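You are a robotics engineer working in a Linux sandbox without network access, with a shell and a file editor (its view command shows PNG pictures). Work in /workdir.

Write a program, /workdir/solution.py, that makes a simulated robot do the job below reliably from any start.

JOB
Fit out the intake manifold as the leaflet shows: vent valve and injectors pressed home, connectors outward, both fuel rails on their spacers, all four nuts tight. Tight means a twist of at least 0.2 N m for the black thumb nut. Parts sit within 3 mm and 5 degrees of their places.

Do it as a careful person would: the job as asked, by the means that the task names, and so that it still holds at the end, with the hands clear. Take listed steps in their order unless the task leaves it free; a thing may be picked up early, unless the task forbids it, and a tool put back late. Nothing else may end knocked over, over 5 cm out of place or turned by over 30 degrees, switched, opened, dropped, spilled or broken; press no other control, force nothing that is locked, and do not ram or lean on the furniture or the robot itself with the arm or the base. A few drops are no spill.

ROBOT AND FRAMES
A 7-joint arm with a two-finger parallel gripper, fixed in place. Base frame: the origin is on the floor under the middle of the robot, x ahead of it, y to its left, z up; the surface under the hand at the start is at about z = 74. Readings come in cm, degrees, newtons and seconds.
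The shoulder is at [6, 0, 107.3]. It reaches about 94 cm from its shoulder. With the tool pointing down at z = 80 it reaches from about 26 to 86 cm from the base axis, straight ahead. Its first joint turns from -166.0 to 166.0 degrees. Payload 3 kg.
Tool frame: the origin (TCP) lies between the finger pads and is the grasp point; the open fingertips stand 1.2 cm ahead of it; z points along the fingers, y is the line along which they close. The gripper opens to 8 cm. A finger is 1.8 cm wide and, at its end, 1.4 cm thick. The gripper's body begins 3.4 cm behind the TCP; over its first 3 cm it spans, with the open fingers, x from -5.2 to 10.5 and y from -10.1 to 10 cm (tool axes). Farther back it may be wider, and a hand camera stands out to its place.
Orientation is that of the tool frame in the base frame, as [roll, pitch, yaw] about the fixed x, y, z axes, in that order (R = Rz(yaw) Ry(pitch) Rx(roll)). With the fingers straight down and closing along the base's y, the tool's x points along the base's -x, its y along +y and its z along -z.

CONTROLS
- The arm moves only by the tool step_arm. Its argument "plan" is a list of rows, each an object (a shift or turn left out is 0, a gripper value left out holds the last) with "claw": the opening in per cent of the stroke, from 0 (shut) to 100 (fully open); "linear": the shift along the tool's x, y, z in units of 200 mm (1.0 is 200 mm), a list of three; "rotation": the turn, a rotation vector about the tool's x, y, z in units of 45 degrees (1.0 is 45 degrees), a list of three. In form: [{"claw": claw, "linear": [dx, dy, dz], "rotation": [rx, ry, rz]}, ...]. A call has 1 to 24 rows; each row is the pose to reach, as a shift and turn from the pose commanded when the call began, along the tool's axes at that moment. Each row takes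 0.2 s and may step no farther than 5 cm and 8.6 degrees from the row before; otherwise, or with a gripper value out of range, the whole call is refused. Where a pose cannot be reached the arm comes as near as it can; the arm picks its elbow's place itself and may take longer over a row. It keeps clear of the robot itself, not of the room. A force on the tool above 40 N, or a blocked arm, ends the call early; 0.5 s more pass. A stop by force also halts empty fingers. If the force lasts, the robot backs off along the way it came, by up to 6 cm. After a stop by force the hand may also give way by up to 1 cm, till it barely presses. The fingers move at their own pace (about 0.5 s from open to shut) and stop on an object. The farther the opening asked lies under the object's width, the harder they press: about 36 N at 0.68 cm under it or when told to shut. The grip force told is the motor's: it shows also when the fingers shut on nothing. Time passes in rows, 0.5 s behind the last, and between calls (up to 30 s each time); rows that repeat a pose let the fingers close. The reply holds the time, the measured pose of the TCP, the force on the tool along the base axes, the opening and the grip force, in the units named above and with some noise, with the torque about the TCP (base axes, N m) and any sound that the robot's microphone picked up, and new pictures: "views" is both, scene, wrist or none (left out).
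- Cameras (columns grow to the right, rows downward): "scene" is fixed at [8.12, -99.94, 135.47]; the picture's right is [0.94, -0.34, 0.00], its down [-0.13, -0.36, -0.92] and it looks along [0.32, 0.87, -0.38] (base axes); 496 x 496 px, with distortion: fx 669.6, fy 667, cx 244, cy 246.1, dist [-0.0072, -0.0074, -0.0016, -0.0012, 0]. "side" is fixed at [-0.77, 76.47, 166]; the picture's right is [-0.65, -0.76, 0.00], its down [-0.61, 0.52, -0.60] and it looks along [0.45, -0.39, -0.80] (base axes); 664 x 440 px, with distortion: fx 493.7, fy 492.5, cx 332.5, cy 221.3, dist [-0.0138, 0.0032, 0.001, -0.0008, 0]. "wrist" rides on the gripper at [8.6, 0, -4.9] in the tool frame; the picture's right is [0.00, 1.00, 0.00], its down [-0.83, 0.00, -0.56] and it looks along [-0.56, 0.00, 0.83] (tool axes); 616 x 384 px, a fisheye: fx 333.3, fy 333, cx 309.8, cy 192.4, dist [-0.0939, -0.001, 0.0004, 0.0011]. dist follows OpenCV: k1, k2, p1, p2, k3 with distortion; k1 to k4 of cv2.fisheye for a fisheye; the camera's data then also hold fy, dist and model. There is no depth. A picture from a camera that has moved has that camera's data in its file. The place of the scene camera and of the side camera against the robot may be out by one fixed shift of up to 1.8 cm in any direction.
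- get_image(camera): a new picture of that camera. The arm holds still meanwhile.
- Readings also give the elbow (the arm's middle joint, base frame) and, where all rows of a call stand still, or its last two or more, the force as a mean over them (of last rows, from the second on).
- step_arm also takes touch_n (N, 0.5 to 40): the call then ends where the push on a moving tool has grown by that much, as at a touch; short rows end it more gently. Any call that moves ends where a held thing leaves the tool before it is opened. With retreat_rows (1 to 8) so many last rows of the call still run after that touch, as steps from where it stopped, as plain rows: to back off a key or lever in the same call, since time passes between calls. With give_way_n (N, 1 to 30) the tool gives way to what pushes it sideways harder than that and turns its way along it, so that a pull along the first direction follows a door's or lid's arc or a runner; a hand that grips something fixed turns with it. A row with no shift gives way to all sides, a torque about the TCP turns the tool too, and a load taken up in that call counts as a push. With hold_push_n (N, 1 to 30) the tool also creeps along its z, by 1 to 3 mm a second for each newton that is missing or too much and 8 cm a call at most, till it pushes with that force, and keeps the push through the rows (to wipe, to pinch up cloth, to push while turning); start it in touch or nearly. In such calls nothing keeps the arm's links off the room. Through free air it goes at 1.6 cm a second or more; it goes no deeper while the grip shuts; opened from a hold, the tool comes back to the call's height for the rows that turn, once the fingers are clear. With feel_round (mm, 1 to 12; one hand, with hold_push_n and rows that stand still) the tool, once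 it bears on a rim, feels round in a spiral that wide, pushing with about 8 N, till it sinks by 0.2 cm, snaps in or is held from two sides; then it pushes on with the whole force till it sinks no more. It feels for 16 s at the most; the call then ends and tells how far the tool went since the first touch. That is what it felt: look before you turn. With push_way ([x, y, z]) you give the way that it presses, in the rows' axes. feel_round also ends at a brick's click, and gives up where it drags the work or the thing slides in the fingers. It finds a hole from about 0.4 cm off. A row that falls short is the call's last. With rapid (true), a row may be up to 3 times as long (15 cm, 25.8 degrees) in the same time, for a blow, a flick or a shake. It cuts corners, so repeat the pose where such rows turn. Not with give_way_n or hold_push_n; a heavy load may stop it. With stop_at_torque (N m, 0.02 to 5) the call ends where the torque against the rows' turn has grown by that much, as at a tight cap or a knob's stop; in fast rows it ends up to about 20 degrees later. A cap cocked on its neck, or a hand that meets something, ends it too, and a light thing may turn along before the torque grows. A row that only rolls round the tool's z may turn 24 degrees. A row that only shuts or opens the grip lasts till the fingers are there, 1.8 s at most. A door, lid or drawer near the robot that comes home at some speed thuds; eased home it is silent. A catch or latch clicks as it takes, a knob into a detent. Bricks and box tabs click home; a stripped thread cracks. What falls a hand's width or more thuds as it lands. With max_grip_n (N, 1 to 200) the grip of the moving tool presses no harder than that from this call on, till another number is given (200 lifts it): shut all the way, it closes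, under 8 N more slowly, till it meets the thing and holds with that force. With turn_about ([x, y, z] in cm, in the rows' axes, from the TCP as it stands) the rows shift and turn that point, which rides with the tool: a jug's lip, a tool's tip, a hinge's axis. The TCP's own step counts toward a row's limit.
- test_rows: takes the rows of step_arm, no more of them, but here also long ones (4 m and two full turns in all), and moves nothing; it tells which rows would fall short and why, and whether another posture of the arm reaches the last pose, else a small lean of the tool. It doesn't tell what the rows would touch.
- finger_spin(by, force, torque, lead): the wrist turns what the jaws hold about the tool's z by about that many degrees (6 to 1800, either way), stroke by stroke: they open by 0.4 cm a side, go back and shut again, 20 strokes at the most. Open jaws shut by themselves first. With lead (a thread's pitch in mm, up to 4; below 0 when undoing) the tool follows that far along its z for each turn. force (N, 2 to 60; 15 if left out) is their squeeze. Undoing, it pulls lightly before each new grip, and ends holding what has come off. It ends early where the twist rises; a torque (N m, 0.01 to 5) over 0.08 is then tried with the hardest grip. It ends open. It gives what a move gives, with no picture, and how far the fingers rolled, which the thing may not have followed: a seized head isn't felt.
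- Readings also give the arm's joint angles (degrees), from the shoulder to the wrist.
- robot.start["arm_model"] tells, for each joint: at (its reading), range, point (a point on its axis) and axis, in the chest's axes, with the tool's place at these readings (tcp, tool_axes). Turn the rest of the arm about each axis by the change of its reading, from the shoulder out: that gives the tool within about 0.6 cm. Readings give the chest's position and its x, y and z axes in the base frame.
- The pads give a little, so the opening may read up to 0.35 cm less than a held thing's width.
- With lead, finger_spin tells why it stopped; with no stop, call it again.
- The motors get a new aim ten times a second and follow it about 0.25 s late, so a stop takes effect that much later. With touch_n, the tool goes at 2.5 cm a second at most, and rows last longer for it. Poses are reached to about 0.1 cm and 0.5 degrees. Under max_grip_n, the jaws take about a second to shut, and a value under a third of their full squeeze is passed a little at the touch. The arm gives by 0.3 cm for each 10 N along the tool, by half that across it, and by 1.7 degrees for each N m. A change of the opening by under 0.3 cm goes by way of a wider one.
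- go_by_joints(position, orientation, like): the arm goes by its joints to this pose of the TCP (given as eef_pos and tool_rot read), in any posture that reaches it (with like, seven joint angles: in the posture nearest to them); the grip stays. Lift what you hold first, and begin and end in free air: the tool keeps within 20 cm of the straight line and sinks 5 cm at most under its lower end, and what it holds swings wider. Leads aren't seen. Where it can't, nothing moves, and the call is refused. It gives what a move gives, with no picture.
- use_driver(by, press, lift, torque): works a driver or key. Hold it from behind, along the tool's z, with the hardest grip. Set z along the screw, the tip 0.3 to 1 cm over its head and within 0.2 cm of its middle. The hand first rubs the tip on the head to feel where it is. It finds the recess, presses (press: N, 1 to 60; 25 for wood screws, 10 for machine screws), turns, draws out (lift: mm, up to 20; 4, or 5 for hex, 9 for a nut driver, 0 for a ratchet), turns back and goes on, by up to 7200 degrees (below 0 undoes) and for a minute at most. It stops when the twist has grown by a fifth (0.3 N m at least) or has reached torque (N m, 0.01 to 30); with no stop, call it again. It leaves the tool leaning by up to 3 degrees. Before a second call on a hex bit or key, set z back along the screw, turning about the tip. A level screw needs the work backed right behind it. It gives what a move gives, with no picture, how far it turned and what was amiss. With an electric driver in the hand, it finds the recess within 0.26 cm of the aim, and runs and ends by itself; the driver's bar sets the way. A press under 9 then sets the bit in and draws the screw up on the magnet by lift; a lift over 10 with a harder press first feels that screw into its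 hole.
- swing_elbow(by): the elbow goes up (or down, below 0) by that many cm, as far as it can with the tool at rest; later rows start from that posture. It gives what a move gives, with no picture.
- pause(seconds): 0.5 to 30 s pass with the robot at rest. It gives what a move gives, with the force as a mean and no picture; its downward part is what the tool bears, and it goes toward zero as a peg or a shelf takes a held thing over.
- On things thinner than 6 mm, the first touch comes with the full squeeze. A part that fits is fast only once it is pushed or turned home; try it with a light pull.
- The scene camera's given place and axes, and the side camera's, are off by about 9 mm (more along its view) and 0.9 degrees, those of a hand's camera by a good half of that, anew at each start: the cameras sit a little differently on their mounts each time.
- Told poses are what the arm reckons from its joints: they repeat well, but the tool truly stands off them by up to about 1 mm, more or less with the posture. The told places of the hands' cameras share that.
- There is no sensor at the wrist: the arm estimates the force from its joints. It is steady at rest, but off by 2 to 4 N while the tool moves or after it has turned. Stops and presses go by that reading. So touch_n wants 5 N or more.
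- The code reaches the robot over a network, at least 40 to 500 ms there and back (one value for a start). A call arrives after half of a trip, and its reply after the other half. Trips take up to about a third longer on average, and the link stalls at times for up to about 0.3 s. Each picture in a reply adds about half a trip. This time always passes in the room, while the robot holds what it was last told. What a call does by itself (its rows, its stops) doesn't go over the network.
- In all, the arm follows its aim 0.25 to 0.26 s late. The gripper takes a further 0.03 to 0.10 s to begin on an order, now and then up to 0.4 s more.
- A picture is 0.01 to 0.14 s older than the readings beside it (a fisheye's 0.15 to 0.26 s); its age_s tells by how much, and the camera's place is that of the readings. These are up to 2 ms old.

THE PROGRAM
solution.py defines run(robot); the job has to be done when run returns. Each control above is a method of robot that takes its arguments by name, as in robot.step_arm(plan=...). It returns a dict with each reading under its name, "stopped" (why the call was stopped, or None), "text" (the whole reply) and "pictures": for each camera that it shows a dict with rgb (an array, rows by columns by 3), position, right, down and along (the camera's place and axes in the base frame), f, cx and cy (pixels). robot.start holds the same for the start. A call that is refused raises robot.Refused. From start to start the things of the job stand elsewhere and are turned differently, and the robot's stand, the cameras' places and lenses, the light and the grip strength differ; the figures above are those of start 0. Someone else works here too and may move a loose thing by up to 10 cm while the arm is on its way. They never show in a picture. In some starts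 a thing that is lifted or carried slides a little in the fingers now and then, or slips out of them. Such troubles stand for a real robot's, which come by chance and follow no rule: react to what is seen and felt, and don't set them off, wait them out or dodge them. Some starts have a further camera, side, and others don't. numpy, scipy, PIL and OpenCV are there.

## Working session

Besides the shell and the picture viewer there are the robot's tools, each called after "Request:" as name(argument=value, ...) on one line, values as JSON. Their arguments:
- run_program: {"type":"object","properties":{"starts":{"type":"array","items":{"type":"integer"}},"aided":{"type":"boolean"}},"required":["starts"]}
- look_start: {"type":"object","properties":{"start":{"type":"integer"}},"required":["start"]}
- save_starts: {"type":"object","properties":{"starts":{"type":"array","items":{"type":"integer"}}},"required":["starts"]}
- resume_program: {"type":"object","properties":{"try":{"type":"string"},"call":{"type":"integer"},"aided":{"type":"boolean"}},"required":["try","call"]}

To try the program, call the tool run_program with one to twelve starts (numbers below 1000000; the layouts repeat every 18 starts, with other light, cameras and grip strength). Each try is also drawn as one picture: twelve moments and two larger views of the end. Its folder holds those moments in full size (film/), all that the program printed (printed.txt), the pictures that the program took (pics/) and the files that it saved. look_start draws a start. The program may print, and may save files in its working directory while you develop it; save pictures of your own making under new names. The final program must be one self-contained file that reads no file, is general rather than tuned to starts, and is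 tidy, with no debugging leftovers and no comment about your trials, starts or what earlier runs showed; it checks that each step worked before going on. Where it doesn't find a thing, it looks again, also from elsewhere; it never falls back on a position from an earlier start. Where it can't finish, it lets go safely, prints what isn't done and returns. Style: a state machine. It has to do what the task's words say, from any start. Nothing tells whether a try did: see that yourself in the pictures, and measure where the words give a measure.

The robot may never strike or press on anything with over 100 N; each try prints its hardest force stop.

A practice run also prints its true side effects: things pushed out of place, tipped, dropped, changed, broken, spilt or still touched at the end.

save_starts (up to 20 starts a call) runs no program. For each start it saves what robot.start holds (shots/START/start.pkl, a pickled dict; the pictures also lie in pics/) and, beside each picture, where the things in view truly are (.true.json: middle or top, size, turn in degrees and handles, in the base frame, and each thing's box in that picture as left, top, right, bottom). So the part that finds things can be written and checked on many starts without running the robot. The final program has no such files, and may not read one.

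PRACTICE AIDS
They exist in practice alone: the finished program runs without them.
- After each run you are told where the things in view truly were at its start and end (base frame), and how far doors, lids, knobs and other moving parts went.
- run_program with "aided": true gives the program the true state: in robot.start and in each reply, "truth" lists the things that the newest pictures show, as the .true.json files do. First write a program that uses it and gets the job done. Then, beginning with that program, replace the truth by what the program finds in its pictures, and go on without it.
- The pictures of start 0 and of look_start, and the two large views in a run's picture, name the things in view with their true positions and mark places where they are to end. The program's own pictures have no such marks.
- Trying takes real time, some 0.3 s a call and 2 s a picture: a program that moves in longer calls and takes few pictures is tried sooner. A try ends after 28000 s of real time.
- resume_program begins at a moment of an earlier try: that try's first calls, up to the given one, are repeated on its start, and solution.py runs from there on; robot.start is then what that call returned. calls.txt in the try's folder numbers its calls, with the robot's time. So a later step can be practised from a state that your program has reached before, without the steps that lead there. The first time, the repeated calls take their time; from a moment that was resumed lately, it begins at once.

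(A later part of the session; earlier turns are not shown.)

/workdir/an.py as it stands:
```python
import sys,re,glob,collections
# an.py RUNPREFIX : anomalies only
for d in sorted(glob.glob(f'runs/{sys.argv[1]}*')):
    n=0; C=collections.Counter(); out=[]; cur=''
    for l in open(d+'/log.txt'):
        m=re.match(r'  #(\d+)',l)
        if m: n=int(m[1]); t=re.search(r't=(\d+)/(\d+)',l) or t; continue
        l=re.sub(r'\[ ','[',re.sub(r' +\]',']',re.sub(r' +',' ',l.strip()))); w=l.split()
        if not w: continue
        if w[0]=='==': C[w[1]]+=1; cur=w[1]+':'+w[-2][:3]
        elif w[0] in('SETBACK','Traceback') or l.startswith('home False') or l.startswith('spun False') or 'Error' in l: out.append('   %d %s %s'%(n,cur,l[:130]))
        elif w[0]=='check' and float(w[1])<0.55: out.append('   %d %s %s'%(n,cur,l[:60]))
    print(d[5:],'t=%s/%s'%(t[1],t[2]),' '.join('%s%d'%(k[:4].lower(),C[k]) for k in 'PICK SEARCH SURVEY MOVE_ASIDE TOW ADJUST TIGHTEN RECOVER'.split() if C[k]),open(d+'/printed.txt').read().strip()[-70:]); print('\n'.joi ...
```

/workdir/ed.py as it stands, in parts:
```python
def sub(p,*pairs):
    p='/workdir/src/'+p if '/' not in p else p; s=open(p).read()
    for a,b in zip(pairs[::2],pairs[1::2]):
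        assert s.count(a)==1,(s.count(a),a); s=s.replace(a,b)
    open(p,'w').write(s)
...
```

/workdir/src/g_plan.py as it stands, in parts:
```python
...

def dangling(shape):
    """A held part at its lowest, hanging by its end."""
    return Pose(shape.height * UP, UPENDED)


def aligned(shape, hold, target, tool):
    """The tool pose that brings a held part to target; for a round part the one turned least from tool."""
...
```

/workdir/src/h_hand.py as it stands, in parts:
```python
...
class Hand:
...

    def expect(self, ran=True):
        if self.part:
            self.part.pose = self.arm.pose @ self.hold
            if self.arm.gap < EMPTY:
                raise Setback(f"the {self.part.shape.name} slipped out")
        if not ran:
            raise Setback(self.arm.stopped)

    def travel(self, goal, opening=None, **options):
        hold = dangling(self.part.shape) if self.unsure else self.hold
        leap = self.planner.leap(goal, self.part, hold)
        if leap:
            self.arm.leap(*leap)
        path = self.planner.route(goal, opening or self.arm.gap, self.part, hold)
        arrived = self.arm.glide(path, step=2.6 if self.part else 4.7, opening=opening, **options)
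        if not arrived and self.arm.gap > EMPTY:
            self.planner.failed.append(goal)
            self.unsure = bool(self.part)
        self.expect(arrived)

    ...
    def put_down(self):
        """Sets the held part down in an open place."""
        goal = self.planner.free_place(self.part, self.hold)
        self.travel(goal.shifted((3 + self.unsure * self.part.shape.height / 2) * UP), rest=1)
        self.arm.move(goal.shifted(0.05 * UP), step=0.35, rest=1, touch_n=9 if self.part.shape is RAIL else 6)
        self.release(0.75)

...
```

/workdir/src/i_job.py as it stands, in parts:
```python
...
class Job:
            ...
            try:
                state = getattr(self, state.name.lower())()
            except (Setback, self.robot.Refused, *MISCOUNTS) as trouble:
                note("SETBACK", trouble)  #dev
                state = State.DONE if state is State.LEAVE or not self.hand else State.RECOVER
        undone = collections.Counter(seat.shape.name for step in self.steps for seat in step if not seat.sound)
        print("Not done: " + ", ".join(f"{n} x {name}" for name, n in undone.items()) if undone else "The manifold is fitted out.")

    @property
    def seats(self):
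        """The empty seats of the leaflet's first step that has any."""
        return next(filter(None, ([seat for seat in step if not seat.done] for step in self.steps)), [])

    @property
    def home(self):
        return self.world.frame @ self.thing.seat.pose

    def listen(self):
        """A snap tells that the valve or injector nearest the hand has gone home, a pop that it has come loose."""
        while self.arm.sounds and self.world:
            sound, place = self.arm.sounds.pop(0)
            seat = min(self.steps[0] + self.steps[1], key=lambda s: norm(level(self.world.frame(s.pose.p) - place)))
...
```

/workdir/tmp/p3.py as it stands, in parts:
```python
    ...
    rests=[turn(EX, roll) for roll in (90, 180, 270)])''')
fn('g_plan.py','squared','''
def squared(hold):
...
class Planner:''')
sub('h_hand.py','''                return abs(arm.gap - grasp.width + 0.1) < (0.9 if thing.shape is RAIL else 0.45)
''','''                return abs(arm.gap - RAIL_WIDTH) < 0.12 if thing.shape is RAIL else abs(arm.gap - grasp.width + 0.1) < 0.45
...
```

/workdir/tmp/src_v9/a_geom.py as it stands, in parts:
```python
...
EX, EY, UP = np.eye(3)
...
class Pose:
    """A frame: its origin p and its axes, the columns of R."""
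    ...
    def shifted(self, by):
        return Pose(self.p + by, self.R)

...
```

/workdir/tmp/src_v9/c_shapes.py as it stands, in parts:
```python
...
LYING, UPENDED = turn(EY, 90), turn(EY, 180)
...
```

```bash
cd /workdir && cat src/f_survey.py
```

```text
# ----------------------------------------------------------------------------- survey

BENCH_HEIGHT = 74.0  # only roughly; it is measured together with the manifold
WANTED = {INJECTOR: 8, VALVE: 1, SPACER: 4, NUT: 4, RAIL: 2}


def bores(view, centre, half, cell):
    """Places about centre, at its height, that look like a dark bore in a bright rim, and how much; best first."""
    steps = np.arange(-half, half, cell)
    points = centre + steps[:, None] * EX + steps[:, None, None] * EY
    rgb = view.sample(view.project(points))
    grey = cv2.GaussianBlur(rgb.min(2), (0, 0), 0.12 / cell)
    hole = cv2.GaussianBlur(rgb.max(2), (0, 0), 0.2 / cell)
    rim = np.sort([np.roll(grey, np.round(way[:2] * 0.95 / cell).astype(int), (0, 1)) for way in circle(12)], 0)[2]
    likeness = (rim - hole) / (rim + hole + 30) * (norm(points - centre) < half - 1)
    peaks = (likeness == maximum_filter(likeness, int(1.8 / cell))) & (likeness > 0.1)
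    order = np.argsort(-likeness[peaks])
    return points[peaks][order], likeness[peaks][order]


def find_manifold(view):
    """The manifold's frame, roughly, from the pattern of its ports, and how many of them show."""
    eye, height = view.pose.p, BENCH_HEIGHT + PORTS[0, 2]
    spots = (bores(view, view.at_height(view.centre, height), 60, 0.2)[0][:45] - eye) @ [1, 1j, 0]
    model, count, best = PORTS @ [1, 1j, 0], 0, None
    for (a, b), (i, j) in itertools.product(itertools.permutations(spots, 2), ((0, 6), (1, 7), (2, 4), (3, 5), (0, 3))):
        factor = (b - a) / (model[j] - model[i])
        if abs(abs(factor) - 1) < 0.15:
            gaps = abs((a + factor * (model - model[i]))[:, None] - spots)
            score = np.sum(np.maximum(0, 1 - gaps.min(1) ** 2))
            if score > count:
                count, best = score, gaps
    if count < 4.6:
        return None, 0
    seen = best.min(1) < 1
    factor, shift = np.polyfit(model[seen], spots[best.argmin(1)[seen]], 1)
    origin = eye + np.array([shift.real, shift.imag, height - eye[2]]) / abs(factor) - PORTS[0, 2] * UP
    frames = [Pose(origin, turn(UP, np.degrees(np.angle(factor)) + half)) for half in (0, 180)]
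    vents = [bores(view, frame(VENT), 2, 0.1)[1].max(initial=0) for frame in frames]
    return frames[np.argmax(vents)], count * (max(vents) > 0.2)


def align(frame, views):
    """A first joint estimate of the manifold's frame and the camera's mount, from the bores."""
    places, x = np.r_[PORTS, [VENT]], np.zeros(10)

    def settle(x):
        mount = Pose(x[4:7], turn(x[7:], norm(x[7:])))
        for view in views:
            view.remount(mount)
        return Pose(frame.p + x[:3], turn(UP, x[3]) @ frame.R), mount

    def misses(x):
        points = settle(x)[0](places)
        return np.concatenate([view.project(points[k]) - pixel for view, k, pixel in sightings] + [x / 3])

    for half in (3.5, 2.0):
        sightings = []
        for view, (k, point) in itertools.product(views, enumerate(settle(x)[0](places))):
            if view.holds(view.project(point)) and angle(view.pose.p - point, UP) < 50:
                sightings += [(view, k, view.project(spot)) for spot in bores(view, point, half, 0.08)[0][:1]]
        x = least_squares(misses, x, loss="soft_l1", f_scale=0.5, max_nfev=25).x
    return settle(x)


class Chart:
    """The bench from above, at some height over it, as the evidence of all pictures for each material."""

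    CELL, HALF = 0.5, 75

    def __init__(self, sight, views, height):
        steps = np.arange(-self.HALF, self.HALF + 0.1, self.CELL)
        self.frame = sight.world.frame
        points = self.frame(height * UP + steps[:, None] * EX + steps[:, None, None] * EY).reshape(-1, 3)
        total, weight = np.zeros((len(points), OTHER + 1), np.float32), np.zeros(len(points), np.float32)
        for view in views:
            seen = sight.world.shows(view, points)
            share = (40 / norm(view.pose.p - points[seen])) ** 8
            total[seen] += share[:, None] * sight.materials(view, points[seen])
            weight[seen] += share
        self.looks = (total / (weight[:, None] + 1e-9)).reshape(len(steps), len(steps), -1)
        self.known = (weight > 0).reshape(len(steps), len(steps)).astype(np.float32)
        mat = cv2.morphologyEx(np.uint8(self.looks[..., MAT] > 0.6), cv2.MORPH_OPEN, np.ones((3, 3)))
        hull = cv2.convexHull(max(cv2.findContours(mat, cv2.RETR_EXTERNAL, cv2.CHAIN_APPROX_SIMPLE)[0], key=cv2.contourArea))
        self.known *= cv2.fillConvexPoly(0 * mat, hull, 1)
        self.outline = self.frame(np.c_[hull[:, 0] * self.CELL - self.HALF, np.zeros(len(hull))])[:, :2].astype(np.float32)

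    def blank(self, points):
        """Takes the area about these points out of later searches."""
        cells = np.int32((self.frame.local(points)[:, :2] + self.HALF) / self.CELL)
        cv2.fillConvexPoly(self.known, cv2.convexHull(cells), 0)

    def rectangles(self, material, size):
        """Poses of the likeliest patches of this material and size."""
        middle, found = (self.HALF / self.CELL,) * 2, []
        layers = np.dstack([self.looks[..., material] * self.known, self.known])
        inner = 2 * np.int32(np.array(size) / self.CELL / 2) + 1
        for yaw in range(0, 180, 3):
            turned = cv2.warpAffine(layers, cv2.getRotationMatrix2D(middle, yaw, 1), layers.shape[:2])
            inside, whole = (cv2.boxFilter(turned, -1, tuple(k.tolist()), normalize=False) for k in (inner, inner + 6))
            rim, area = whole - inside, np.prod(inner + 6) - np.prod(inner)
            score = np.minimum(inside[..., 0] / (0.7 * inside[..., 1] + 0.3 * np.prod(inner)), 0.95) \
                * ((rim[..., 1] - rim[..., 0]) / (0.7 * rim[..., 1] + 0.3 * area)) ** 2
            for row, column in np.argwhere((score == cv2.dilate(score, np.ones((15, 15)))) & (score > 0.03 + 0.5 * score.max()))[:20]:
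                place = turn(UP, yaw) @ [column * self.CELL - self.HALF, row * self.CELL - self.HALF, 0]
                found.append((score[row, column], self.frame @ Pose(place, turn(UP, yaw))))
        kept = []
        for _, pose in best_of(found):
            if all(norm(pose.p - other.p) > 0.4 * max(size) for other in kept):
                kept.append(pose)
        return kept[:4]


class Surveyor:
    """Finds the things on the bench in pictures and enters them in the world."""

    def __init__(self, sight):
        self.sight, self.world = sight, sight.world

    def take_stock(self, views):
        """Finds anew all that is not fitted. The leaflet and the holders count as unmoved if they do not show."""
        world, standing = self.world, {shape: self.world.loose(shape) for shape in (LEAFLET, RACK, BOARD, BLOCK)}
        world.things = [t for t in world.things if t.seat is not None or t in (world.manifold, world.casting)]
        chart = Chart(self.sight, views, 1.6)
        world.mat = chart.outline
        sheet = Pose([0, -14, 0], turn(EX, -LEAFLET_LEAN))
        world.things += self.find_large(LEAFLET, 1, chart.rectangles(PAPER, (42, 28)), views, sheet) or standing[LEAFLET]
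        chart.blank(world.frame(CASTING.points))
        for leaflet in world.loose(LEAFLET):
            chart.blank(leaflet.pose(LEAFLET.points * [1.3, 1, 2]))
        for shape, count in ((RAIL, self.lacking(RAIL)), (RACK, 1), (BOARD, 1), (BLOCK, 1)):
            places = chart.rectangles(RED if shape is RAIL else PAPER, 2 * shape.blocks[0, 3:5])
            world.things += self.find_large(shape, count, places, views) or standing.get(shape, [])
            for thing in world.loose(shape):
                chart.blank(thing.pose(shape.points))
        for board in world.loose(BOARD):
            away = (board.pose.R.T @ world.frame.R)[1, 1] > 0
            world.things.append(Thing(PEGS, board.pose @ Pose(R=turn(UP, 0 if away else 180))))
        for shape in (INJECTOR, VALVE, SPACER, NUT):
            self.find_small(shape, views)

    def lacking(self, shape):
        return WANTED[shape] - sum(t.shape is shape for t in self.world.things)

    def find_large(self, shape, count, places, views, offset=Pose()):
        found = []
        for place in places:
            if all(norm(level(t.middle - place.p)) > 6 for t in self.world.things):
                near = self.sight.nearest(views, place(2.5 * UP), 5)
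                poses = [self.sight.fit(shape, place @ Pose(R=turn(UP, yaw)) @ offset, near, FLAT,
                                        reaches=(2.0, 1.0, 0.5, 0.2)) for yaw in (0, 180)]
                found.append(max(((self.sight.match(shape, o, near), o) for o in poses), key=first))
        return [Thing(shape, pose, score) for score, pose in best_of(found, count) if score > 0.42]

    def red_points(self, views):
        """Points in space that look red in most pictures and belong to no known thing."""
        world, clouds = self.world, []
        for view in views:
            pixels = 4 * np.argwhere(evidence(view.smooth[::4, ::4] * self.sight.gain)[..., RED] > 0.6)[:, ::-1]
            clouds += [view.at_height(pixels[::len(pixels) // 500 + 1], world.bench + z) for z in np.arange(0.5, 19, 0.5)]
        points = np.concatenate(clouds + [[world.frame.p]])
        points = points[sum(self.sight.materials(view, points)[:, RED] > 0.5 for view in views) >= max(2, 0.7 * len(views))]
        for thing in world.things:
            if thing.shape in (RAIL, LEAFLET):
                points = points[np.any(abs(thing.pose.local(points) - thing.shape.middle) > np.ptp(thing.shape.points, axis=0) / 2 + 1.5, 1)]
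        return np.unique(np.round(points / 0.6), axis=0) * 0.6

    def find_rail(self, views):
        """Adds a rail, however it lies, along the longest line of red points."""
        def beside(origin, way):
            return points[norm(np.cross(points - origin, way)) < 1.8]

        points, found = self.red_points(views), []
        if len(points) < 50:
            return
        lines = [(a, unit(b - a)) for a, b in np.random.default_rng(0).choice(points, (400, 2)) if norm(b - a) > 8]
        origin, way = max(lines, key=lambda line: len(beside(*line)), default=(points[0], EX))
        for _ in range(3):
            near = beside(origin, way)
            origin, way = near.mean(0), np.linalg.svd(near - near.mean(0), full_matrices=False)[2][0]
        along = np.sort((near - origin) @ way)
        along = max(np.split(along, np.nonzero(np.diff(along) > 5)[0] + 1), key=len)
        places = {round(end - side * RAIL.blocks[0, 3]) for end, side in zip(np.percentile(along, (0.5, 99.5)), (-1, 1))}
        for roll in (0, 270, 180, 30, 330, 60, 300, 90, 135, 225):
            for x, side in itertools.product(places, (-1, 1)):
                across = unit(np.cross(UP, side * way))
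                R = np.c_[side * way, across, np.cross(side * way, across)] @ turn(EX, roll)
                pose = self.sight.fit(RAIL, Pose(origin + x * way - R @ RAIL.core, R), views, (1.5, 1, 1, 15, 3, 3),
                                      axes=R, reaches=(1.5, 0.8, 0.4, 0.2, 0.1))
                doubt = max(ramp(self.ears_seen(pose, views), 0.9, 0.3), lowest([pose], RAIL.boxes)[0] < self.world.bench - 0.8)
                found.append((self.sight.match(RAIL, pose, views) - 0.25 * doubt - 0.05 * max(0, pose.R[2, 1]), pose))
            if max(found, key=first)[0] > 0.72:
                break
        score, pose = max(found, key=first)
        if score > 0.45:
            self.world.things.append(Thing(RAIL, self.refine_rail(pose, views), score, views))

    def refine_rail(self, pose, views):
        """A rail's exact pose; if it lies about flat on the bench, it is taken to do so."""
        for R in turn(UP, heading(pose.R[:, 0])) @ RAIL.rests:
            flat = Pose(pose(RAIL.core) - R @ RAIL.core, R)
            height = lowest([flat], RAIL.boxes)[0] - self.world.bench
            if abs(height) < 0.6 and angle(pose.axis, flat.axis) < 12 and abs(pose.R[2, 0]) < 0.015:
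                return self.sight.fit(RAIL, flat.shifted(-height * UP), views, FLAT, reaches=(1.0, 0.5, 0.2, 0.1))
        return self.sight.fit(RAIL, pose, views, (0.6, 0.6, 0.6, 5, 2, 2), axes=pose.R, reaches=(1.0, 0.5, 0.2, 0.1))

    def ears_seen(self, pose, views):
        """How much of a rail's ears is red where this pose has them, in the picture that agrees least."""
        shares = []
        for view, ear in itertools.product(views, EARS):
            points = pose(ear + 0.5 * UP + 0.72 * circle(16))
            points = points[self.world.shows(view, points)]
            if len(points) > 8 and norm(view.pose.p - points[0]) < 50:
                shares.append(np.mean(self.sight.materials(view, points)[:, RED] > 0.3))
        return min(shares, default=1)

    def find_small(self, shape, views):
        """Adds as many parts of this shape as the world lacks."""
        world, lacking = self.world, self.lacking(shape)
        if lacking <= 0:
            return
        leads = [(*self.trace(shape, view, pixel, views), view, pixel) for view in views for pixel in self.blobs(shape, view)]
        found, tried = [], []
        for support, point, view, pixel in best_of(leads):
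            if sum(t.score > 0.62 for t in found) >= lacking + 1 or len(tried) > 3 * lacking + 12 or support < 0.15:
                break
            if sum(norm(point - other) < 1.5 for other in tried) < 2 and not world.explains(view, pixel, found):
                tried.append(point)
                near = self.sight.nearest(views, point + 0.5 * UP, 4)
                score, pose = self.identify(shape, point, near)
                room = clearance([pose], [(*shape.core, 0.01, 0.01, 0.01)], world.bulky + found)[0]
                if score > 0.45 and room > 0.3 and world.margin(pose(shape.core)) > -0.8:
                    found.append(Thing(shape, pose, score, near))
        world.things += sorted(found, key=lambda t: -t.score)[:lacking]

    def blobs(self, shape, view):
        """Middles of patches of the shape's telling colour that are of about its size and not accounted for."""
        mask = np.uint8(evidence(view.smooth * self.sight.gain)[..., shape.key] > 0.45)
        depth = cv2.GaussianBlur(cv2.distanceTransform(cv2.morphologyEx(mask, cv2.MORPH_CLOSE, np.ones((5, 5))),
                                                       cv2.DIST_L2, 5), (0, 0), 1.5)
        pixels = np.argwhere((depth == cv2.dilate(depth, np.ones((11, 11)))) & (depth > 2))[:, ::-1]
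        spots = view.at_height(pixels, self.world.bench + 1)
        radii = depth[pixels[:, 1], pixels[:, 0]] * norm(spots - view.pose.p) / view.focal[0] / shape.radius
        keep = view.holds(pixels) & (radii > (0.55 if shape is NUT else 0.3)) & (radii < 1.7) & self.world.beside_fingers(view, spots)
        bright = [t for t in self.world.things if t.shape.key not in (WOOD, OTHER)]
        return [pixel for pixel, spot in zip(pixels[keep], spots[keep])
                if self.world.margin(spot) > -2 and not self.world.explains(view, pixel, bright)]

    def trace(self, shape, view, pixel, views):
        """How well, at best, the other pictures agree on a point along this pixel's ray, and that point."""
        heights = np.arange(0.8, 11, 0.3)
        points = view.at_height(pixel, self.world.bench + heights)
        total, count = np.zeros(len(points)), np.zeros(len(points))
        for other in views:
            if norm(other.pose.p - view.pose.p) > 4:
                seen = self.world.shows(other, points) * np.minimum(1, 45 / norm(points - other.pose.p)) ** 3
                total, count = total + seen * self.sight.materials(other, points)[:, shape.key], count + seen
        support = ((total + 0.3) / (count + 1) - 0.02 * heights) * self.world.shows(view, points)
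        if shape.key == BLACK:  # the manifold has many dark hollows
            support /= 1 + np.all(abs(self.world.frame.local(points[support.argmax()]))[:2] < CASTING.points.max(0)[:2])
        return support.max(), points[support.argmax()]

    def centre(self, shape, point, views):
        """The middle of the space about point that has the shape's telling colour in all pictures."""
        points = point + np.mgrid[-6:7, -6:7, -6:10].reshape(3, -1).T * 0.35
        points = points[points[:, 2] > self.world.bench]
        agree, count = 1.0, 0
        for view in views:
            seen = self.world.shows(view, points)
            agree, count = agree * np.where(seen, 0.03 + self.sight.materials(view, points)[:, shape.key], 0.4), count + seen
        for width in (2.5, 1.5):
            point = np.average(points, 0, 1e-12 + agree * (count > 0) * np.exp(-(norm(points - point) / width) ** 2 / 2))
        return point

    def identify(self, shape, point, views):
        """The best pose, with its score, of a part whose telling colour shows at about this point."""
        sight, point, eye, found = self.sight, self.centre(shape, point, views), views[0].pose.p, []
        floors = {round(self.world.floor(point + UP + aside), 2) for aside in circle(5)}
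        for floor, rest in itertools.product(floors, shape.rests):
            height = floor + (rest @ shape.mark)[2] - (shape.points @ rest[2]).min()
            mark = point + (eye - point) * (height - point[2]) / (eye[2] - point[2])
            sectors = [[0]] if shape.round and abs(rest[2, 2]) > 0.9 else np.arange(0, 360, 12).reshape(5, -1)
            groups = [[Pose(mark - R @ shape.mark, R) for R in (turn(UP, yaw) @ rest for yaw in yaws)] for yaws in sectors]
            found.append(sight.choose(shape, groups, views, RESTING, 5 if shape is NUT else 1))
        if max(found, key=first)[0] < 0.6 and len(views) > 1:
            found.append(self.tumble(shape, point, views, -0.04))
        return max(found, key=first)

    def tumble(self, shape, point, views, credit, skipped=()):
        """The same for a part that may be turned any way, with some credit added to the score."""
        rolls = [turn(UP, roll) for roll in range(0, 360, 360 if shape.round else 30)]
        groups = [[Pose(point - R @ shape.mark, R) for R in swing(UP, way) @ rolls] for way in sphere(70)]
        score, pose = self.sight.choose(shape, groups, views, FREE, 12 if shape is NUT else 3, skipped)
        return score + credit, pose
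```

```bash
cd /workdir && python3 - <<'E'
from ed import *
sub('g_plan.py','''def dangling(shape):
    """A held part at its lowest, hanging by its end."""
    return Pose(shape.height * UP, UPENDED)


''','')
sub('h_hand.py','''        hold = dangling(self.part.shape) if self.unsure else self.hold
''','''        hold = self.part and self.hold.shifted(self.droop * UP)
''','''    def expect(self, ran=True):''','''    @property
    def droop(self):
        """How much lower than supposed the held part may hang."""
        return 0.7 * self.part.shape.height if self.unsure else 0

    def expect(self, ran=True):''',
'''(3 + self.unsure * self.part.shape.height / 2) * UP''','''max(3, 1.5 + self.droop) * UP''')
E
./build.sh dev "STOP=lambda job:job.tries[State.RECOVER]>8 or job.tries[State.SURVEY]>2 or job.tries[State.PICK]>10"; grep -n "__bool__\|__len__" src/*.py
```

```text
2372 solution.py
```

Request:
run_program(starts=[177,178,179,180,181,183,184,185], aided=true)

```text
start 177: the program ran to its end; ended at 2657 s after 736 calls; force stops 0; side effects: none; picture: runs/036_start177/film.png
truly, at the start (base frame, cm): rail spacer middle [36.3, -33.1, 75.5], turned -39.0 degrees; rail spacer middle [50.0, -47.7, 76.3], turned -170.0 degrees; rail spacer middle [35.7, -59.3, 75.5], turned 97.0 degrees; rail spacer middle [33.0, -41.1, 75.5], turned -36.0 degrees; fuel rail middle [73.9, -0.8, 75.2], turned -89.0 degrees; fuel rail middle [72.7, -48.5, 75.2], turned 94.0 degrees; fuel injector middle [35.2, -4.8, 74.9], turned 166.0 degrees; fuel injector middle [45.2, 21.9, 74.9], turned -8.0 degrees; fuel injector middle [54.6, 21.6, 74.9], turned -97.0 degrees; fuel injector middle [32.3, 6.3, 74.9], turned 20.0 degrees; fuel injector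 middle [34.5, -14.9, 74.9], turned -57.0 degrees; fuel injector middle [65.4, 1.9, 74.9], turned 77.0 degrees; fuel injector middle [65.6, -4.6, 74.9], turned -40.0 degrees; fuel injector middle [66.0, 11.1, 74.9], turned -122.0 degrees; black thumb nut middle [63.5, -58.8, 74.8], turned -11.0 degrees; black thumb nut middle [64.5, -48.3, 74.8], turned -108.0 degrees
truly, at the end (base frame, cm): rail spacer middle [43.1, -32.1, 84.5], turned -16.0 degrees; rail spacer middle [58.8, -9.8, 84.5], turned -129.0 degrees; rail spacer middle [43.2, -9.8, 84.5], turned 159.0 degrees; rail spacer middle [58.8, -32.2, 84.5], turned -6.0 degrees; fuel rail middle [42.0, -21.0, 85.6], turned -90.0 degrees; fuel rail middle [60.0, -21.0, 85.6], turned 90.0 degrees; fuel injector middle [62.0, -26.6, 82.3], turned 90.0 degrees; fuel injector middle [40.0, -37.8, 82.3], turned -90.0 degrees; fuel injector middle [40.0, -4.2, 82.3], turned -90.0 degrees; fuel injector middle [62.0, -4.2, 82.3], turned 90.0 degrees; fuel injector middle [40.0, -26.6, 82.3], turned -90.0 degrees; fuel injector middle [62.0, -37.8, 82.3], turned 90.0 degrees; fuel injector middle [40.0, -15.4, 82.3], turned -90.0 degrees; fuel injector middle [62.0, -15.4, 82.3], turned 90.0 degrees; black thumb nut middle [58.8, -9.8, 87.6], turned -20.0 degrees; black thumb nut middle [58.8, -32.2, 87.6], turned -135.0 degrees
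The manifold is fitted out.

start 178: the program ran to its end; ended at 2551 s after 709 calls; force stops 0; side effects: none; picture: runs/036_start178/film.png
truly, at the start (base frame, cm): rail spacer middle [77.8, -2.2, 76.3], turned 103.0 degrees; rail spacer middle [81.7, -24.5, 75.5], turned -42.0 degrees; rail spacer middle [67.4, -10.8, 75.5], turned -52.0 degrees; rail spacer middle [89.2, -6.1, 75.5], turned -146.0 degrees; fuel rail middle [50.3, 59.5, 75.2], turned 137.0 degrees; fuel rail middle [87.6, 17.4, 75.2], turned -49.0 degrees; fuel injector middle [38.6, 17.7, 74.9], turned -90.0 degrees; fuel injector middle [50.0, 53.4, 74.9], turned 118.0 degrees; fuel injector middle [32.1, 27.8, 74.9], turned -37.0 degrees; fuel injector middle [30.7, 22.6, 74.9], turned -168.0 degrees; fuel injector middle [26.7, 28.7, 75.7], turned 140.0 degrees; fuel injector middle [31.3, 56.1, 74.9], turned 156.0 degrees; fuel injector middle [18.1, 43.1, 74.9], turned -45.0 degrees; fuel injector middle [57.3, 42.9, 74.9], turned -137.0 degrees; black thumb nut middle [59.4, 0.1, 74.8], turned 60.0 degrees; black thumb nut middle [47.1, 7.7, 74.8], turned -69.0 degrees
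truly, at the end (base frame, cm): rail spacer middle [71.4, 18.8, 84.5], turned 104.0 degrees; rail spacer middle [44.6, 23.5, 84.5], turned 13.0 degrees; rail spacer middle [60.4, 7.7, 84.5], turned -27.0 degrees; rail spacer middle [55.6, 34.6, 84.5], turned -116.0 degrees; fuel rail middle [64.4, 27.6, 85.6], turned 135.0 degrees; fuel rail middle [51.6, 14.8, 85.6], turned -45.0 degrees; fuel injector middle [54.1, 9.4, 82.3], turned -44.0 degrees; fuel injector middle [61.8, 33.0, 82.3], turned 135.0 degrees; fuel injector middle [77.6, 17.1, 82.3], turned 135.0 degrees; fuel injector middle [38.3, 25.3, 82.3], turned -45.0 degrees; fuel injector middle [69.7, 25.0, 82.3], turned 136.0 degrees; fuel injector middle [46.2, 17.4, 82.3], turned -45.0 degrees; fuel injector middle [53.9, 40.9, 82.3], turned 135.0 degrees; fuel injector middle [62.0, 1.5, 82.3], turned -45.0 degrees; black thumb nut middle [44.6, 23.6, 87.6], turned -17.0 degrees; black thumb nut middle [60.4, 7.8, 87.6], turned -100.0 degrees
Not done: 1 x nut

start 179: the program ran to its end; ended at 814 s after 318 calls; force stops 0; side effects: none; picture: runs/036_start179/film.png
truly, at the start (base frame, cm): rail spacer middle [65.5, -22.1, 75.5], turned 162.0 degrees; rail spacer middle [65.6, 0.8, 75.5], turned 77.0 degrees; rail spacer middle [33.7, -25.5, 75.5], turned 180.0 degrees; rail spacer middle [65.6, -26.9, 75.5], turned -105.0 degrees; fuel rail middle [72.2, 26.8, 75.2], turned -90.0 degrees; fuel rail middle [71.5, -17.0, 75.2], turned -91.0 degrees; fuel injector middle [58.8, 27.1, 74.9], turned 84.0 degrees; fuel injector middle [32.7, 13.2, 75.5], turned -172.0 degrees; fuel injector middle [32.4, 32.0, 74.9], turned 71.0 degrees; fuel injector middle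 [63.8, 49.3, 74.9], turned 39.0 degrees; fuel injector middle [52.9, 42.8, 74.9], turned 112.0 degrees; fuel injector middle [83.2, 32.7, 74.9], turned -48.0 degrees; fuel injector middle [62.9, 37.2, 74.9], turned 1.0 degrees; fuel injector middle [65.3, 26.7, 74.9], turned -2.0 degrees; black thumb nut middle [64.3, -31.6, 74.8], turned 29.0 degrees; black thumb nut middle [60.5, -37.9, 74.8], turned -113.0 degrees
truly, at the end (base frame, cm): rail spacer middle [65.5, -22.1, 75.5], turned 162.0 degrees; rail spacer middle [65.6, 0.8, 75.5], turned 77.0 degrees; rail spacer middle [33.7, -25.5, 75.5], turned 180.0 degrees; rail spacer middle [65.6, -26.9, 75.5], turned -105.0 degrees; fuel rail middle [72.2, 26.8, 75.2], turned -90.0 degrees; fuel rail middle [71.5, -17.0, 75.2], turned -91.0 degrees; fuel injector middle [62.0, -1.6, 82.3], turned 90.0 degrees; fuel injector middle [62.0, -12.8, 82.3], turned 91.0 degrees; fuel injector middle [62.0, 9.6, 82.3], turned 90.0 degrees; fuel injector middle [63.8, 49.3, 74.9], turned 39.0 degrees; fuel injector middle [40.0, -12.8, 82.3], turned -90.0 degrees; fuel injector middle [83.2, 32.7, 74.9], turned -48.0 degrees; fuel injector middle [40.0, 9.6, 82.3], turned -90.0 degrees; fuel injector middle [40.0, 20.8, 82.3], turned -90.0 degrees; black thumb nut middle [64.3, -31.6, 74.8], turned 29.0 degrees; black thumb nut middle [60.5, -37.9, 74.8], turned -113.0 degrees
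Not done: 2 x injector, 4 x spacer, 2 x fuel rail, 4 x nut

start 180: the program ran to its end; ended at 2857 s after 755 calls; force stops 0; side effects: none; picture: runs/036_start180/film.png
truly, at the start (base frame, cm): rail spacer middle [53.7, 1.7, 75.5], turned 69.0 degrees; rail spacer middle [65.6, -3.4, 75.5], turned -90.0 degrees; rail spacer middle [32.5, -15.7, 75.5], turned -60.0 degrees; rail spacer middle [61.0, -0.4, 75.5], turned -83.0 degrees; fuel rail middle [72.8, 47.8, 75.2], turned -88.0 degrees; fuel rail middle [73.2, 0.5, 75.2], turned -92.0 degrees; fuel injector middle [33.2, 40.2, 74.9], turned -81.0 degrees; fuel injector middle [34.0, 56.7, 74.9], turned 0.0 degrees; fuel injector middle [35.3, 45.8, 74.9], turned 102.0 degrees; fuel injector middle [56.9, 69.8, 74.9], turned -165.0 degrees; fuel injector middle [33.5, 28.7, 74.9], turned 109.0 degrees; fuel injector middle [64.2, 50.1, 74.9], turned 67.0 degrees; fuel injector middle [46.8, 69.3, 74.9], turned 120.0 degrees; fuel injector middle [69.5, 23.9, 74.9], turned 46.0 degrees; black thumb nut middle [55.4, -6.2, 75.6], turned 177.0 degrees; black thumb nut middle [58.8, -25.4, 74.8], turned 117.0 degrees
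truly, at the end (base frame, cm): rail spacer middle [58.9, 12.8, 84.5], turned 110.0 degrees; rail spacer middle [58.8, 35.2, 84.5], turned -61.0 degrees; rail spacer middle [43.2, 35.1, 84.5], turned 11.0 degrees; rail spacer middle [43.2, 12.9, 84.5], turned -68.0 degrees; fuel rail middle [42.0, 24.0, 85.6], turned -90.0 degrees; fuel rail middle [60.1, 24.0, 85.6], turned 90.0 degrees; fuel injector middle [62.0, 29.6, 82.3], turned 90.0 degrees; fuel injector middle [40.0, 40.8, 82.3], turned -90.0 degrees; fuel injector middle [40.0, 7.2, 82.3], turned -90.0 degrees; fuel injector middle [62.0, 40.8, 82.3], turned 91.0 degrees; fuel injector middle [62.0, 7.2, 82.3], turned 90.0 degrees; fuel injector middle [40.0, 29.6, 82.3], turned -90.0 degrees; fuel injector middle [40.0, 18.4, 82.3], turned -90.0 degrees; fuel injector middle [62.0, 18.4, 82.3], turned 90.0 degrees; black thumb nut middle [58.8, 12.8, 87.6], turned 168.0 degrees; black thumb nut middle [43.2, 35.2, 87.6], turned 174.0 degrees
The manifold is fitted out.

start 181: the program ran to its end; ended at 2378 s after 654 calls; force stops 0; side effects: none; picture: runs/036_start181/film.png
truly, at the start (base frame, cm): rail spacer middle [64.3, 4.5, 75.5], turned 89.0 degrees; rail spacer middle [68.8, 24.7, 74.8], turned -127.0 degrees; rail spacer middle [70.3, 18.3, 75.5], turned 167.0 degrees; rail spacer middle [49.8, 6.6, 75.5], turned -60.0 degrees; fuel rail middle [39.2, 70.0, 75.2], turned -45.0 degrees; fuel rail middle [74.1, 35.0, 75.2], turned -45.0 degrees; fuel injector middle [18.2, 39.1, 74.9], turned 15.0 degrees; fuel injector middle [32.0, 61.5, 76.9], turned 32.0 degrees; fuel injector middle [4.1, 71.6, 74.9], turned 2.0 degrees; fuel injector middle [21.1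, 76.8, 74.9], turned 7.0 degrees; fuel injector middle [13.1, 67.4, 74.9], turned 130.0 degrees; fuel injector middle [28.7, 72.4, 74.9], turned 134.0 degrees; fuel injector middle [8.9, 46.8, 74.9], turned -53.0 degrees; fuel injector middle [41.5, 78.9, 74.9], turned -91.0 degrees; black thumb nut middle [26.3, 28.6, 74.8], turned -56.0 degrees; black thumb nut middle [42.8, 10.5, 74.8], turned -11.0 degrees
truly, at the end (base frame, cm): rail spacer middle [26.9, 41.3, 84.5], turned 153.0 degrees; rail spacer middle [53.7, 36.5, 84.5], turned -139.0 degrees; rail spacer middle [37.9, 52.3, 84.5], turned -150.0 degrees; rail spacer middle [42.6, 25.5, 84.5], turned -24.0 degrees; fuel rail middle [33.9, 32.4, 85.6], turned -45.0 degrees; fuel rail middle [46.7, 45.3, 85.6], turned 135.0 degrees; fuel injector middle [36.3, 58.5, 82.3], turned 135.0 degrees; fuel injector middle [36.5, 27.1, 82.3], turned -44.0 degrees; fuel injector middle [28.6, 35.0, 82.3], turned -45.0 degrees; fuel injector middle [44.4, 19.2, 82.3], turned -45.0 degrees; fuel injector middle [20.7, 42.9, 82.3], turned -45.0 degrees; fuel injector middle [44.2, 50.6, 82.3], turned 135.0 degrees; fuel injector middle [60.0, 34.8, 82.3], turned 133.0 degrees; fuel injector middle [52.1, 42.7, 82.3], turned 135.0 degrees; black thumb nut middle [26.9, 41.3, 87.6], turned -90.0 degrees; black thumb nut middle [42.7, 25.5, 87.6], turned -19.0 degrees
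The manifold is fitted out.

start 183: the program ran to its end; ended at 2944 s after 784 calls; force stops 0; side effects: none; picture: runs/036_start183/film.png
truly, at the start (base frame, cm): rail spacer middle [3.1, -43.0, 75.5], turned 143.0 degrees; rail spacer middle [-11.7, -65.0, 75.5], turned 65.0 degrees; rail spacer middle [2.4, -81.5, 75.5], turned 135.0 degrees; rail spacer middle [-10.1, -55.9, 75.5], turned 87.0 degrees; fuel rail middle [55.8, -46.2, 75.2], turned -135.0 degrees; fuel rail middle [24.4, -78.0, 75.2], turned -136.0 degrees; fuel injector middle [39.8, -7.6, 74.9], turned 77.0 degrees; fuel injector middle [56.3, -15.0, 74.9], turned 150.0 degrees; fuel injector middle [42.7, -49.7, 74.9], turned -49.0 degrees; fuel injector middle [59.2, -22.9, 74.9], turned 120.0 degrees; fuel injector middle [46.0, -12.4, 74.9], turned 13.0 degrees; fuel injector middle [52.2, -39.4, 74.9], turned 154.0 degrees; fuel injector middle [68.4, -45.3, 74.9], turned -29.0 degrees; fuel injector middle [58.9, -34.4, 74.9], turned -172.0 degrees; black thumb nut middle [18.6, -74.3, 74.8], turned 100.0 degrees; black thumb nut middle [27.1, -67.4, 74.8], turned -56.0 degrees
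truly, at the end (base frame, cm): rail spacer middle [11.4, -49.8, 84.5], turned 159.0 degrees; rail spacer middle [27.2, -34.0, 84.5], turned 129.0 degrees; rail spacer middle [38.2, -45.0, 84.5], turned 176.0 degrees; rail spacer middle [22.4, -60.8, 84.5], turned 139.0 degrees; fuel rail middle [18.4, -40.9, 85.6], turned -135.0 degrees; fuel rail middle [31.2, -53.7, 85.6], turned 45.0 degrees; fuel injector middle [5.1, -51.4, 82.3], turned -135.0 degrees; fuel injector middle [20.9, -35.6, 82.3], turned -134.0 degrees; fuel injector middle [44.4, -43.3, 82.3], turned 45.0 degrees; fuel injector middle [13.0, -43.5, 82.3], turned -135.0 degrees; fuel injector middle [28.8, -27.7, 82.3], turned -138.0 degrees; fuel injector middle [20.7, -67.0, 82.3], turned 45.0 degrees; fuel injector middle [28.6, -59.1, 82.3], turned 46.0 degrees; fuel injector middle [36.5, -51.2, 82.3], turned 45.0 degrees; black thumb nut middle [22.4, -60.8, 87.6], turned 75.0 degrees; black thumb nut middle [11.3, -49.8, 87.6], turned -104.0 degrees
The manifold is fitted out.

start 184: the program ran to its end; ended at 2572 s after 688 calls; force stops 0; side effects: none; picture: runs/036_start184/film.png
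truly, at the start (base frame, cm): rail spacer middle [53.7, 4.9, 75.5], turned -109.0 degrees; rail spacer middle [69.4, 8.9, 76.3], turned 165.0 degrees; rail spacer middle [38.8, 14.3, 75.5], turned -3.0 degrees; rail spacer middle [73.4, 28.2, 75.5], turned 92.0 degrees; fuel rail middle [41.5, 60.2, 75.2], turned 132.0 degrees; fuel rail middle [80.0, 29.8, 75.2], turned -44.0 degrees; fuel injector middle [32.6, 24.9, 74.9], turned 57.0 degrees; fuel injector middle [14.7, 60.1, 74.9], turned 29.0 degrees; fuel injector middle [25.4, 44.0, 74.9], turned 96.0 degrees; fuel injector middle [22.1, 31.2, 74.9], turned 41.0 degrees; fuel injector middle [36.7, 57.5, 74.9], turned -177.0 degrees; fuel injector middle [54.4, 58.5, 74.9], turned -53.0 degrees; fuel injector middle [15.2, 40.1, 74.9], turned -20.0 degrees; fuel injector middle [42.5, 73.8, 74.9], turned 100.0 degrees; black thumb nut middle [76.4, 24.0, 74.8], turned 143.0 degrees; black thumb nut middle [43.8, 10.3, 74.8], turned 60.0 degrees
truly, at the end (base frame, cm): rail spacer middle [49.8, 18.3, 84.5], turned -95.0 degrees; rail spacer middle [45.0, 45.2, 84.5], turned -156.0 degrees; rail spacer middle [34.0, 34.1, 84.5], turned 14.0 degrees; rail spacer middle [60.8, 29.4, 84.5], turned 101.0 degrees; fuel rail middle [53.8, 38.2, 85.6], turned 135.0 degrees; fuel rail middle [41.0, 25.4, 85.6], turned -45.0 degrees; fuel injector middle [35.6, 28.0, 82.3], turned -47.0 degrees; fuel injector middle [51.4, 12.2, 82.3], turned -45.0 degrees; fuel injector middle [59.1, 35.6, 82.3], turned 135.0 degrees; fuel injector middle [27.7, 35.9, 82.3], turned -45.0 degrees; fuel injector middle [43.3, 51.5, 82.3], turned 136.0 degrees; fuel injector middle [51.2, 43.6, 82.3], turned 135.0 degrees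; fuel injector middle [67.0, 27.8, 82.3], turned 136.0 degrees; fuel injector middle [43.5, 20.1, 82.3], turned -45.0 degrees; black thumb nut middle [60.8, 29.4, 87.6], turned 126.0 degrees; black thumb nut middle [49.8, 18.4, 87.6], turned 57.0 degrees
The manifold is fitted out.

start 185: the program ran to its end; ended at 2495 s after 737 calls; force stops 0; side effects: none; picture: runs/036_start185/film.png
truly, at the start (base frame, cm): rail spacer middle [62.7, -7.1, 75.5], turned 149.0 degrees; rail spacer middle [48.8, 4.7, 75.5], turned -146.0 degrees; rail spacer middle [70.9, -7.0, 75.5], turned -72.0 degrees; rail spacer middle [66.5, 10.8, 74.8], turned -134.0 degrees; fuel rail middle [43.1, 68.3, 75.2], turned -44.0 degrees; fuel rail middle [76.4, 28.9, 75.2], turned -45.0 degrees; fuel injector middle [35.7, 22.7, 74.9], turned -146.0 degrees; fuel injector middle [18.3, 57.1, 74.9], turned -30.0 degrees; fuel injector middle [16.3, 54.5, 74.9], turned -131.0 degrees; fuel injector middle [37.6, 57.8, 74.9], turned 32.0 degrees; fuel injector middle [30.9, 65.4, 74.9], turned 142.0 degrees; fuel injector middle [18.2, 36.6, 74.9], turned 37.0 degrees; fuel injector middle [42.8, 55.8, 74.9], turned 62.0 degrees; fuel injector middle [10.5, 48.4, 74.9], turned -75.0 degrees; black thumb nut middle [74.8, 6.8, 75.6], turned -163.0 degrees; black thumb nut middle [39.8, 14.8, 74.8], turned 24.0 degrees
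truly, at the end (base frame, cm): rail spacer middle [64.4, 25.9, 84.5], turned 162.0 degrees; rail spacer middle [53.3, 14.8, 84.5], turned -127.0 degrees; rail spacer middle [37.5, 30.7, 84.5], turned -14.0 degrees; rail spacer middle [48.5, 41.7, 84.5], turned -46.0 degrees; fuel rail middle [57.3, 34.7, 85.6], turned 135.0 degrees; fuel rail middle [44.5, 21.9, 85.6], turned -45.0 degrees; fuel injector middle [62.7, 32.1, 82.3], turned 135.0 degrees; fuel injector middle [31.2, 32.4, 82.3], turned -47.0 degrees; fuel injector middle [55.0, 8.6, 82.3], turned -45.0 degrees; fuel injector middle [46.9, 47.9, 82.3], turned 135.0 degrees; fuel injector middle [54.8, 40.0, 82.3], turned 135.0 degrees; fuel injector middle [70.6, 24.2, 82.3], turned 135.0 degrees; fuel injector middle [47.1, 16.5, 82.3], turned -45.0 degrees; fuel injector middle [39.2, 24.4, 82.3], turned -45.0 degrees; black thumb nut middle [48.5, 41.7, 87.6], turned -149.0 degrees; black thumb nut middle [53.3, 14.9, 87.6], turned -5.0 degrees
The manifold is fitted out.
```

```bash
cd /workdir && python3 an.py 036 | grep -v "spun False [0-9.]* None" | cut -c1-220; python3 dr.py 036 | cut -c1-200
```

```text
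036_start177 t=2657/3020 pick25 sear6 surv1 move4 adju1 tigh8 reco3 The manifold is fitted out.
   96 RIGHT:inj SETBACK the injector slipped out
   209 MOVE_ASIDE:inj SETBACK the injector slipped out
   478 PICK:rai SETBACK the fuel rail slipped out
036_start178 t=2551/2969 pick26 sear8 surv4 move3 tigh3 reco5 Not done: 1 x nut
   346 PICK:spa SETBACK the fingers did not get hold of the spacer
   357 FIT:spa SETBACK the spacer slipped out
   445 PICK:rai SETBACK the fuel rail slipped out
   508 PICK:rai SETBACK the fuel rail slipped out
   592 FIT:nut SETBACK the nut slipped out
036_start179 t=814/1335 pick15 sear15 surv1 move4 adju1 reco11 Not done: 2 x injector, 4 x spacer, 2 x fuel rail, 4 x nut
   56 PICK:inj SETBACK the fingers did not get hold of the injector
   65 PICK:inj SETBACK the fingers did not get hold of the injector
   296 PICK:inj SETBACK out of reach, approached as far as the arm can
   298 SEARCH:inj SETBACK out of reach, approached as far as the arm can
   300 SEARCH:inj SETBACK out of reach, approached as far as the arm can
   302 SEARCH:inj SETBACK out of reach, approached as far as the arm can
   304 SEARCH:inj SETBACK out of reach, approached as far as the arm can
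   306 SEARCH:inj SETBACK out of reach, approached as far as the arm can
   308 SEARCH:inj SETBACK out of reach, approached as far as the arm can
   310 SEARCH:inj SETBACK out of reach, approached as far as the arm can
   314 PICK:inj SETBACK out of reach, approached as far as the arm can
036_start180 t=2856/3056 pick27 sear8 surv1 move7 adju1 tigh8 reco2 The manifold is fitted out.
   120 RIGHT:inj SETBACK the injector is about to roll out of the fingers
   452 PICK:spa SETBACK the spacer slipped out
036_start181 t=2378/2690 pick22 sear3 surv1 move3 tigh8 The manifold is fitted out.
036_start183 t=2944/3188 pick26 sear7 surv1 move5 tigh8 reco4 The manifold is fitted out.
   38 FIT:val SETBACK the vent valve slipped out
   66 FIT:val home False [-0.63 0.24 0.12]
   77 FIT:val home False [-0.67 -0.2 0.12]
   80 FIT:val SETBACK the vent valve has shifted in the fingers
   236 RIGHT:inj SETBACK the injector slipped out
   489 MOVE_ASIDE:rai SETBACK the fuel rail slipped out
036_start184 t=2571/2887 pick26 sear7 surv1 move4 tigh8 reco3 The manifold is fitted out.
   57 PICK:inj SETBACK the injector slipped out
   96 RIGHT:inj SETBACK the injector slipped out
   544 FIT:nut SETBACK the nut slipped out
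036_start185 t=2495/2870 pick23 sear4 surv1 move3 adju2 tigh8 reco1 The manifold is fitted out.
   354 FIT:spa home False [-0.21 0.31 3.81]
   361 FIT:spa home False [0. 0.38 3.83]
   368 FIT:spa home False [0.17 0.35 3.75]
   624 PICK:nut SETBACK the fingers did not get hold of the nut
036_start177 96 RIGHT injector g28 from [-15.9  18.   11.3] stop [ 1.3 17.9 11. ] -> (array([-9.5, 16. ,  0.9]), 90)
036_start177 209 MOVE_ASIDE injector g28 from [-2.9 17.9 10.5] stop [-37.3   3.2   7.8] -> (array([-34.9,  14.4,   0.9]), 90)
036_start177 478 PICK fuel rail g30 from [-22.4  21.7   1.6] stop [-22.3  21.7   4.6] -> ?
036_start178 357 FIT spacer g44 from [27.1 -6.1  6.1] stop [23.   0.1 12.6] -> (array([26.6, -3. ,  2.2]), 0)
036_start178 445 PICK fuel rail g44 from [23.5 17.   2.1] stop [23.5 17.   5. ] -> (array([23.7, 19.2,  1.1]), 0)
036_start178 508 PICK fuel rail g44 from [-32.5  22.9   1.6] stop [-32.5  22.9   4.6] -> ?
036_start178 592 FIT nut g41 from [33.   5.9  5.2] stop [13.   0.1 12.8] -> (array([-44. ,  -4.1,   3.8]), 0)
036_start180 452 PICK spacer g42 from [ 39.7 -18.4   2.4] stop [ 39.7 -18.4   5.3] -> (array([ 39.8, -18.4,   4.4]), 0)
036_start183 38 FIT vent valve g44 from [ 23.1 -16.9   5.7] stop [23.  -4.9 11.5] -> ?
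036_start183 236 RIGHT injector g40 from [-31.7  29.7   4.5] stop [-24.1  18.1   5.8] -> (array([-30.4,  22.9,   1.4]), 58)
036_start183 489 MOVE_ASIDE fuel rail g0 from [-22.9  20.1   4.7] stop [-22.9  20.1   4.6] -> ?
036_start184 57 PICK injector g20 from [-28.4 -17.5   1.4] stop [-29.5 -18.7   4. ] -> (array([-29.6, -17.6,   0.9]), 90)
036_start184 96 RIGHT injector g21 from [-14.1  23.3   4.5] stop [ 0.7 23.3  5. ] -> (array([-8.8, 23.7,  0.9]), 90)
036_start184 544 FIT nut g20 from [29.2  6.3  5.1] stop [ 8.2 18.  11.6] -> ?
```

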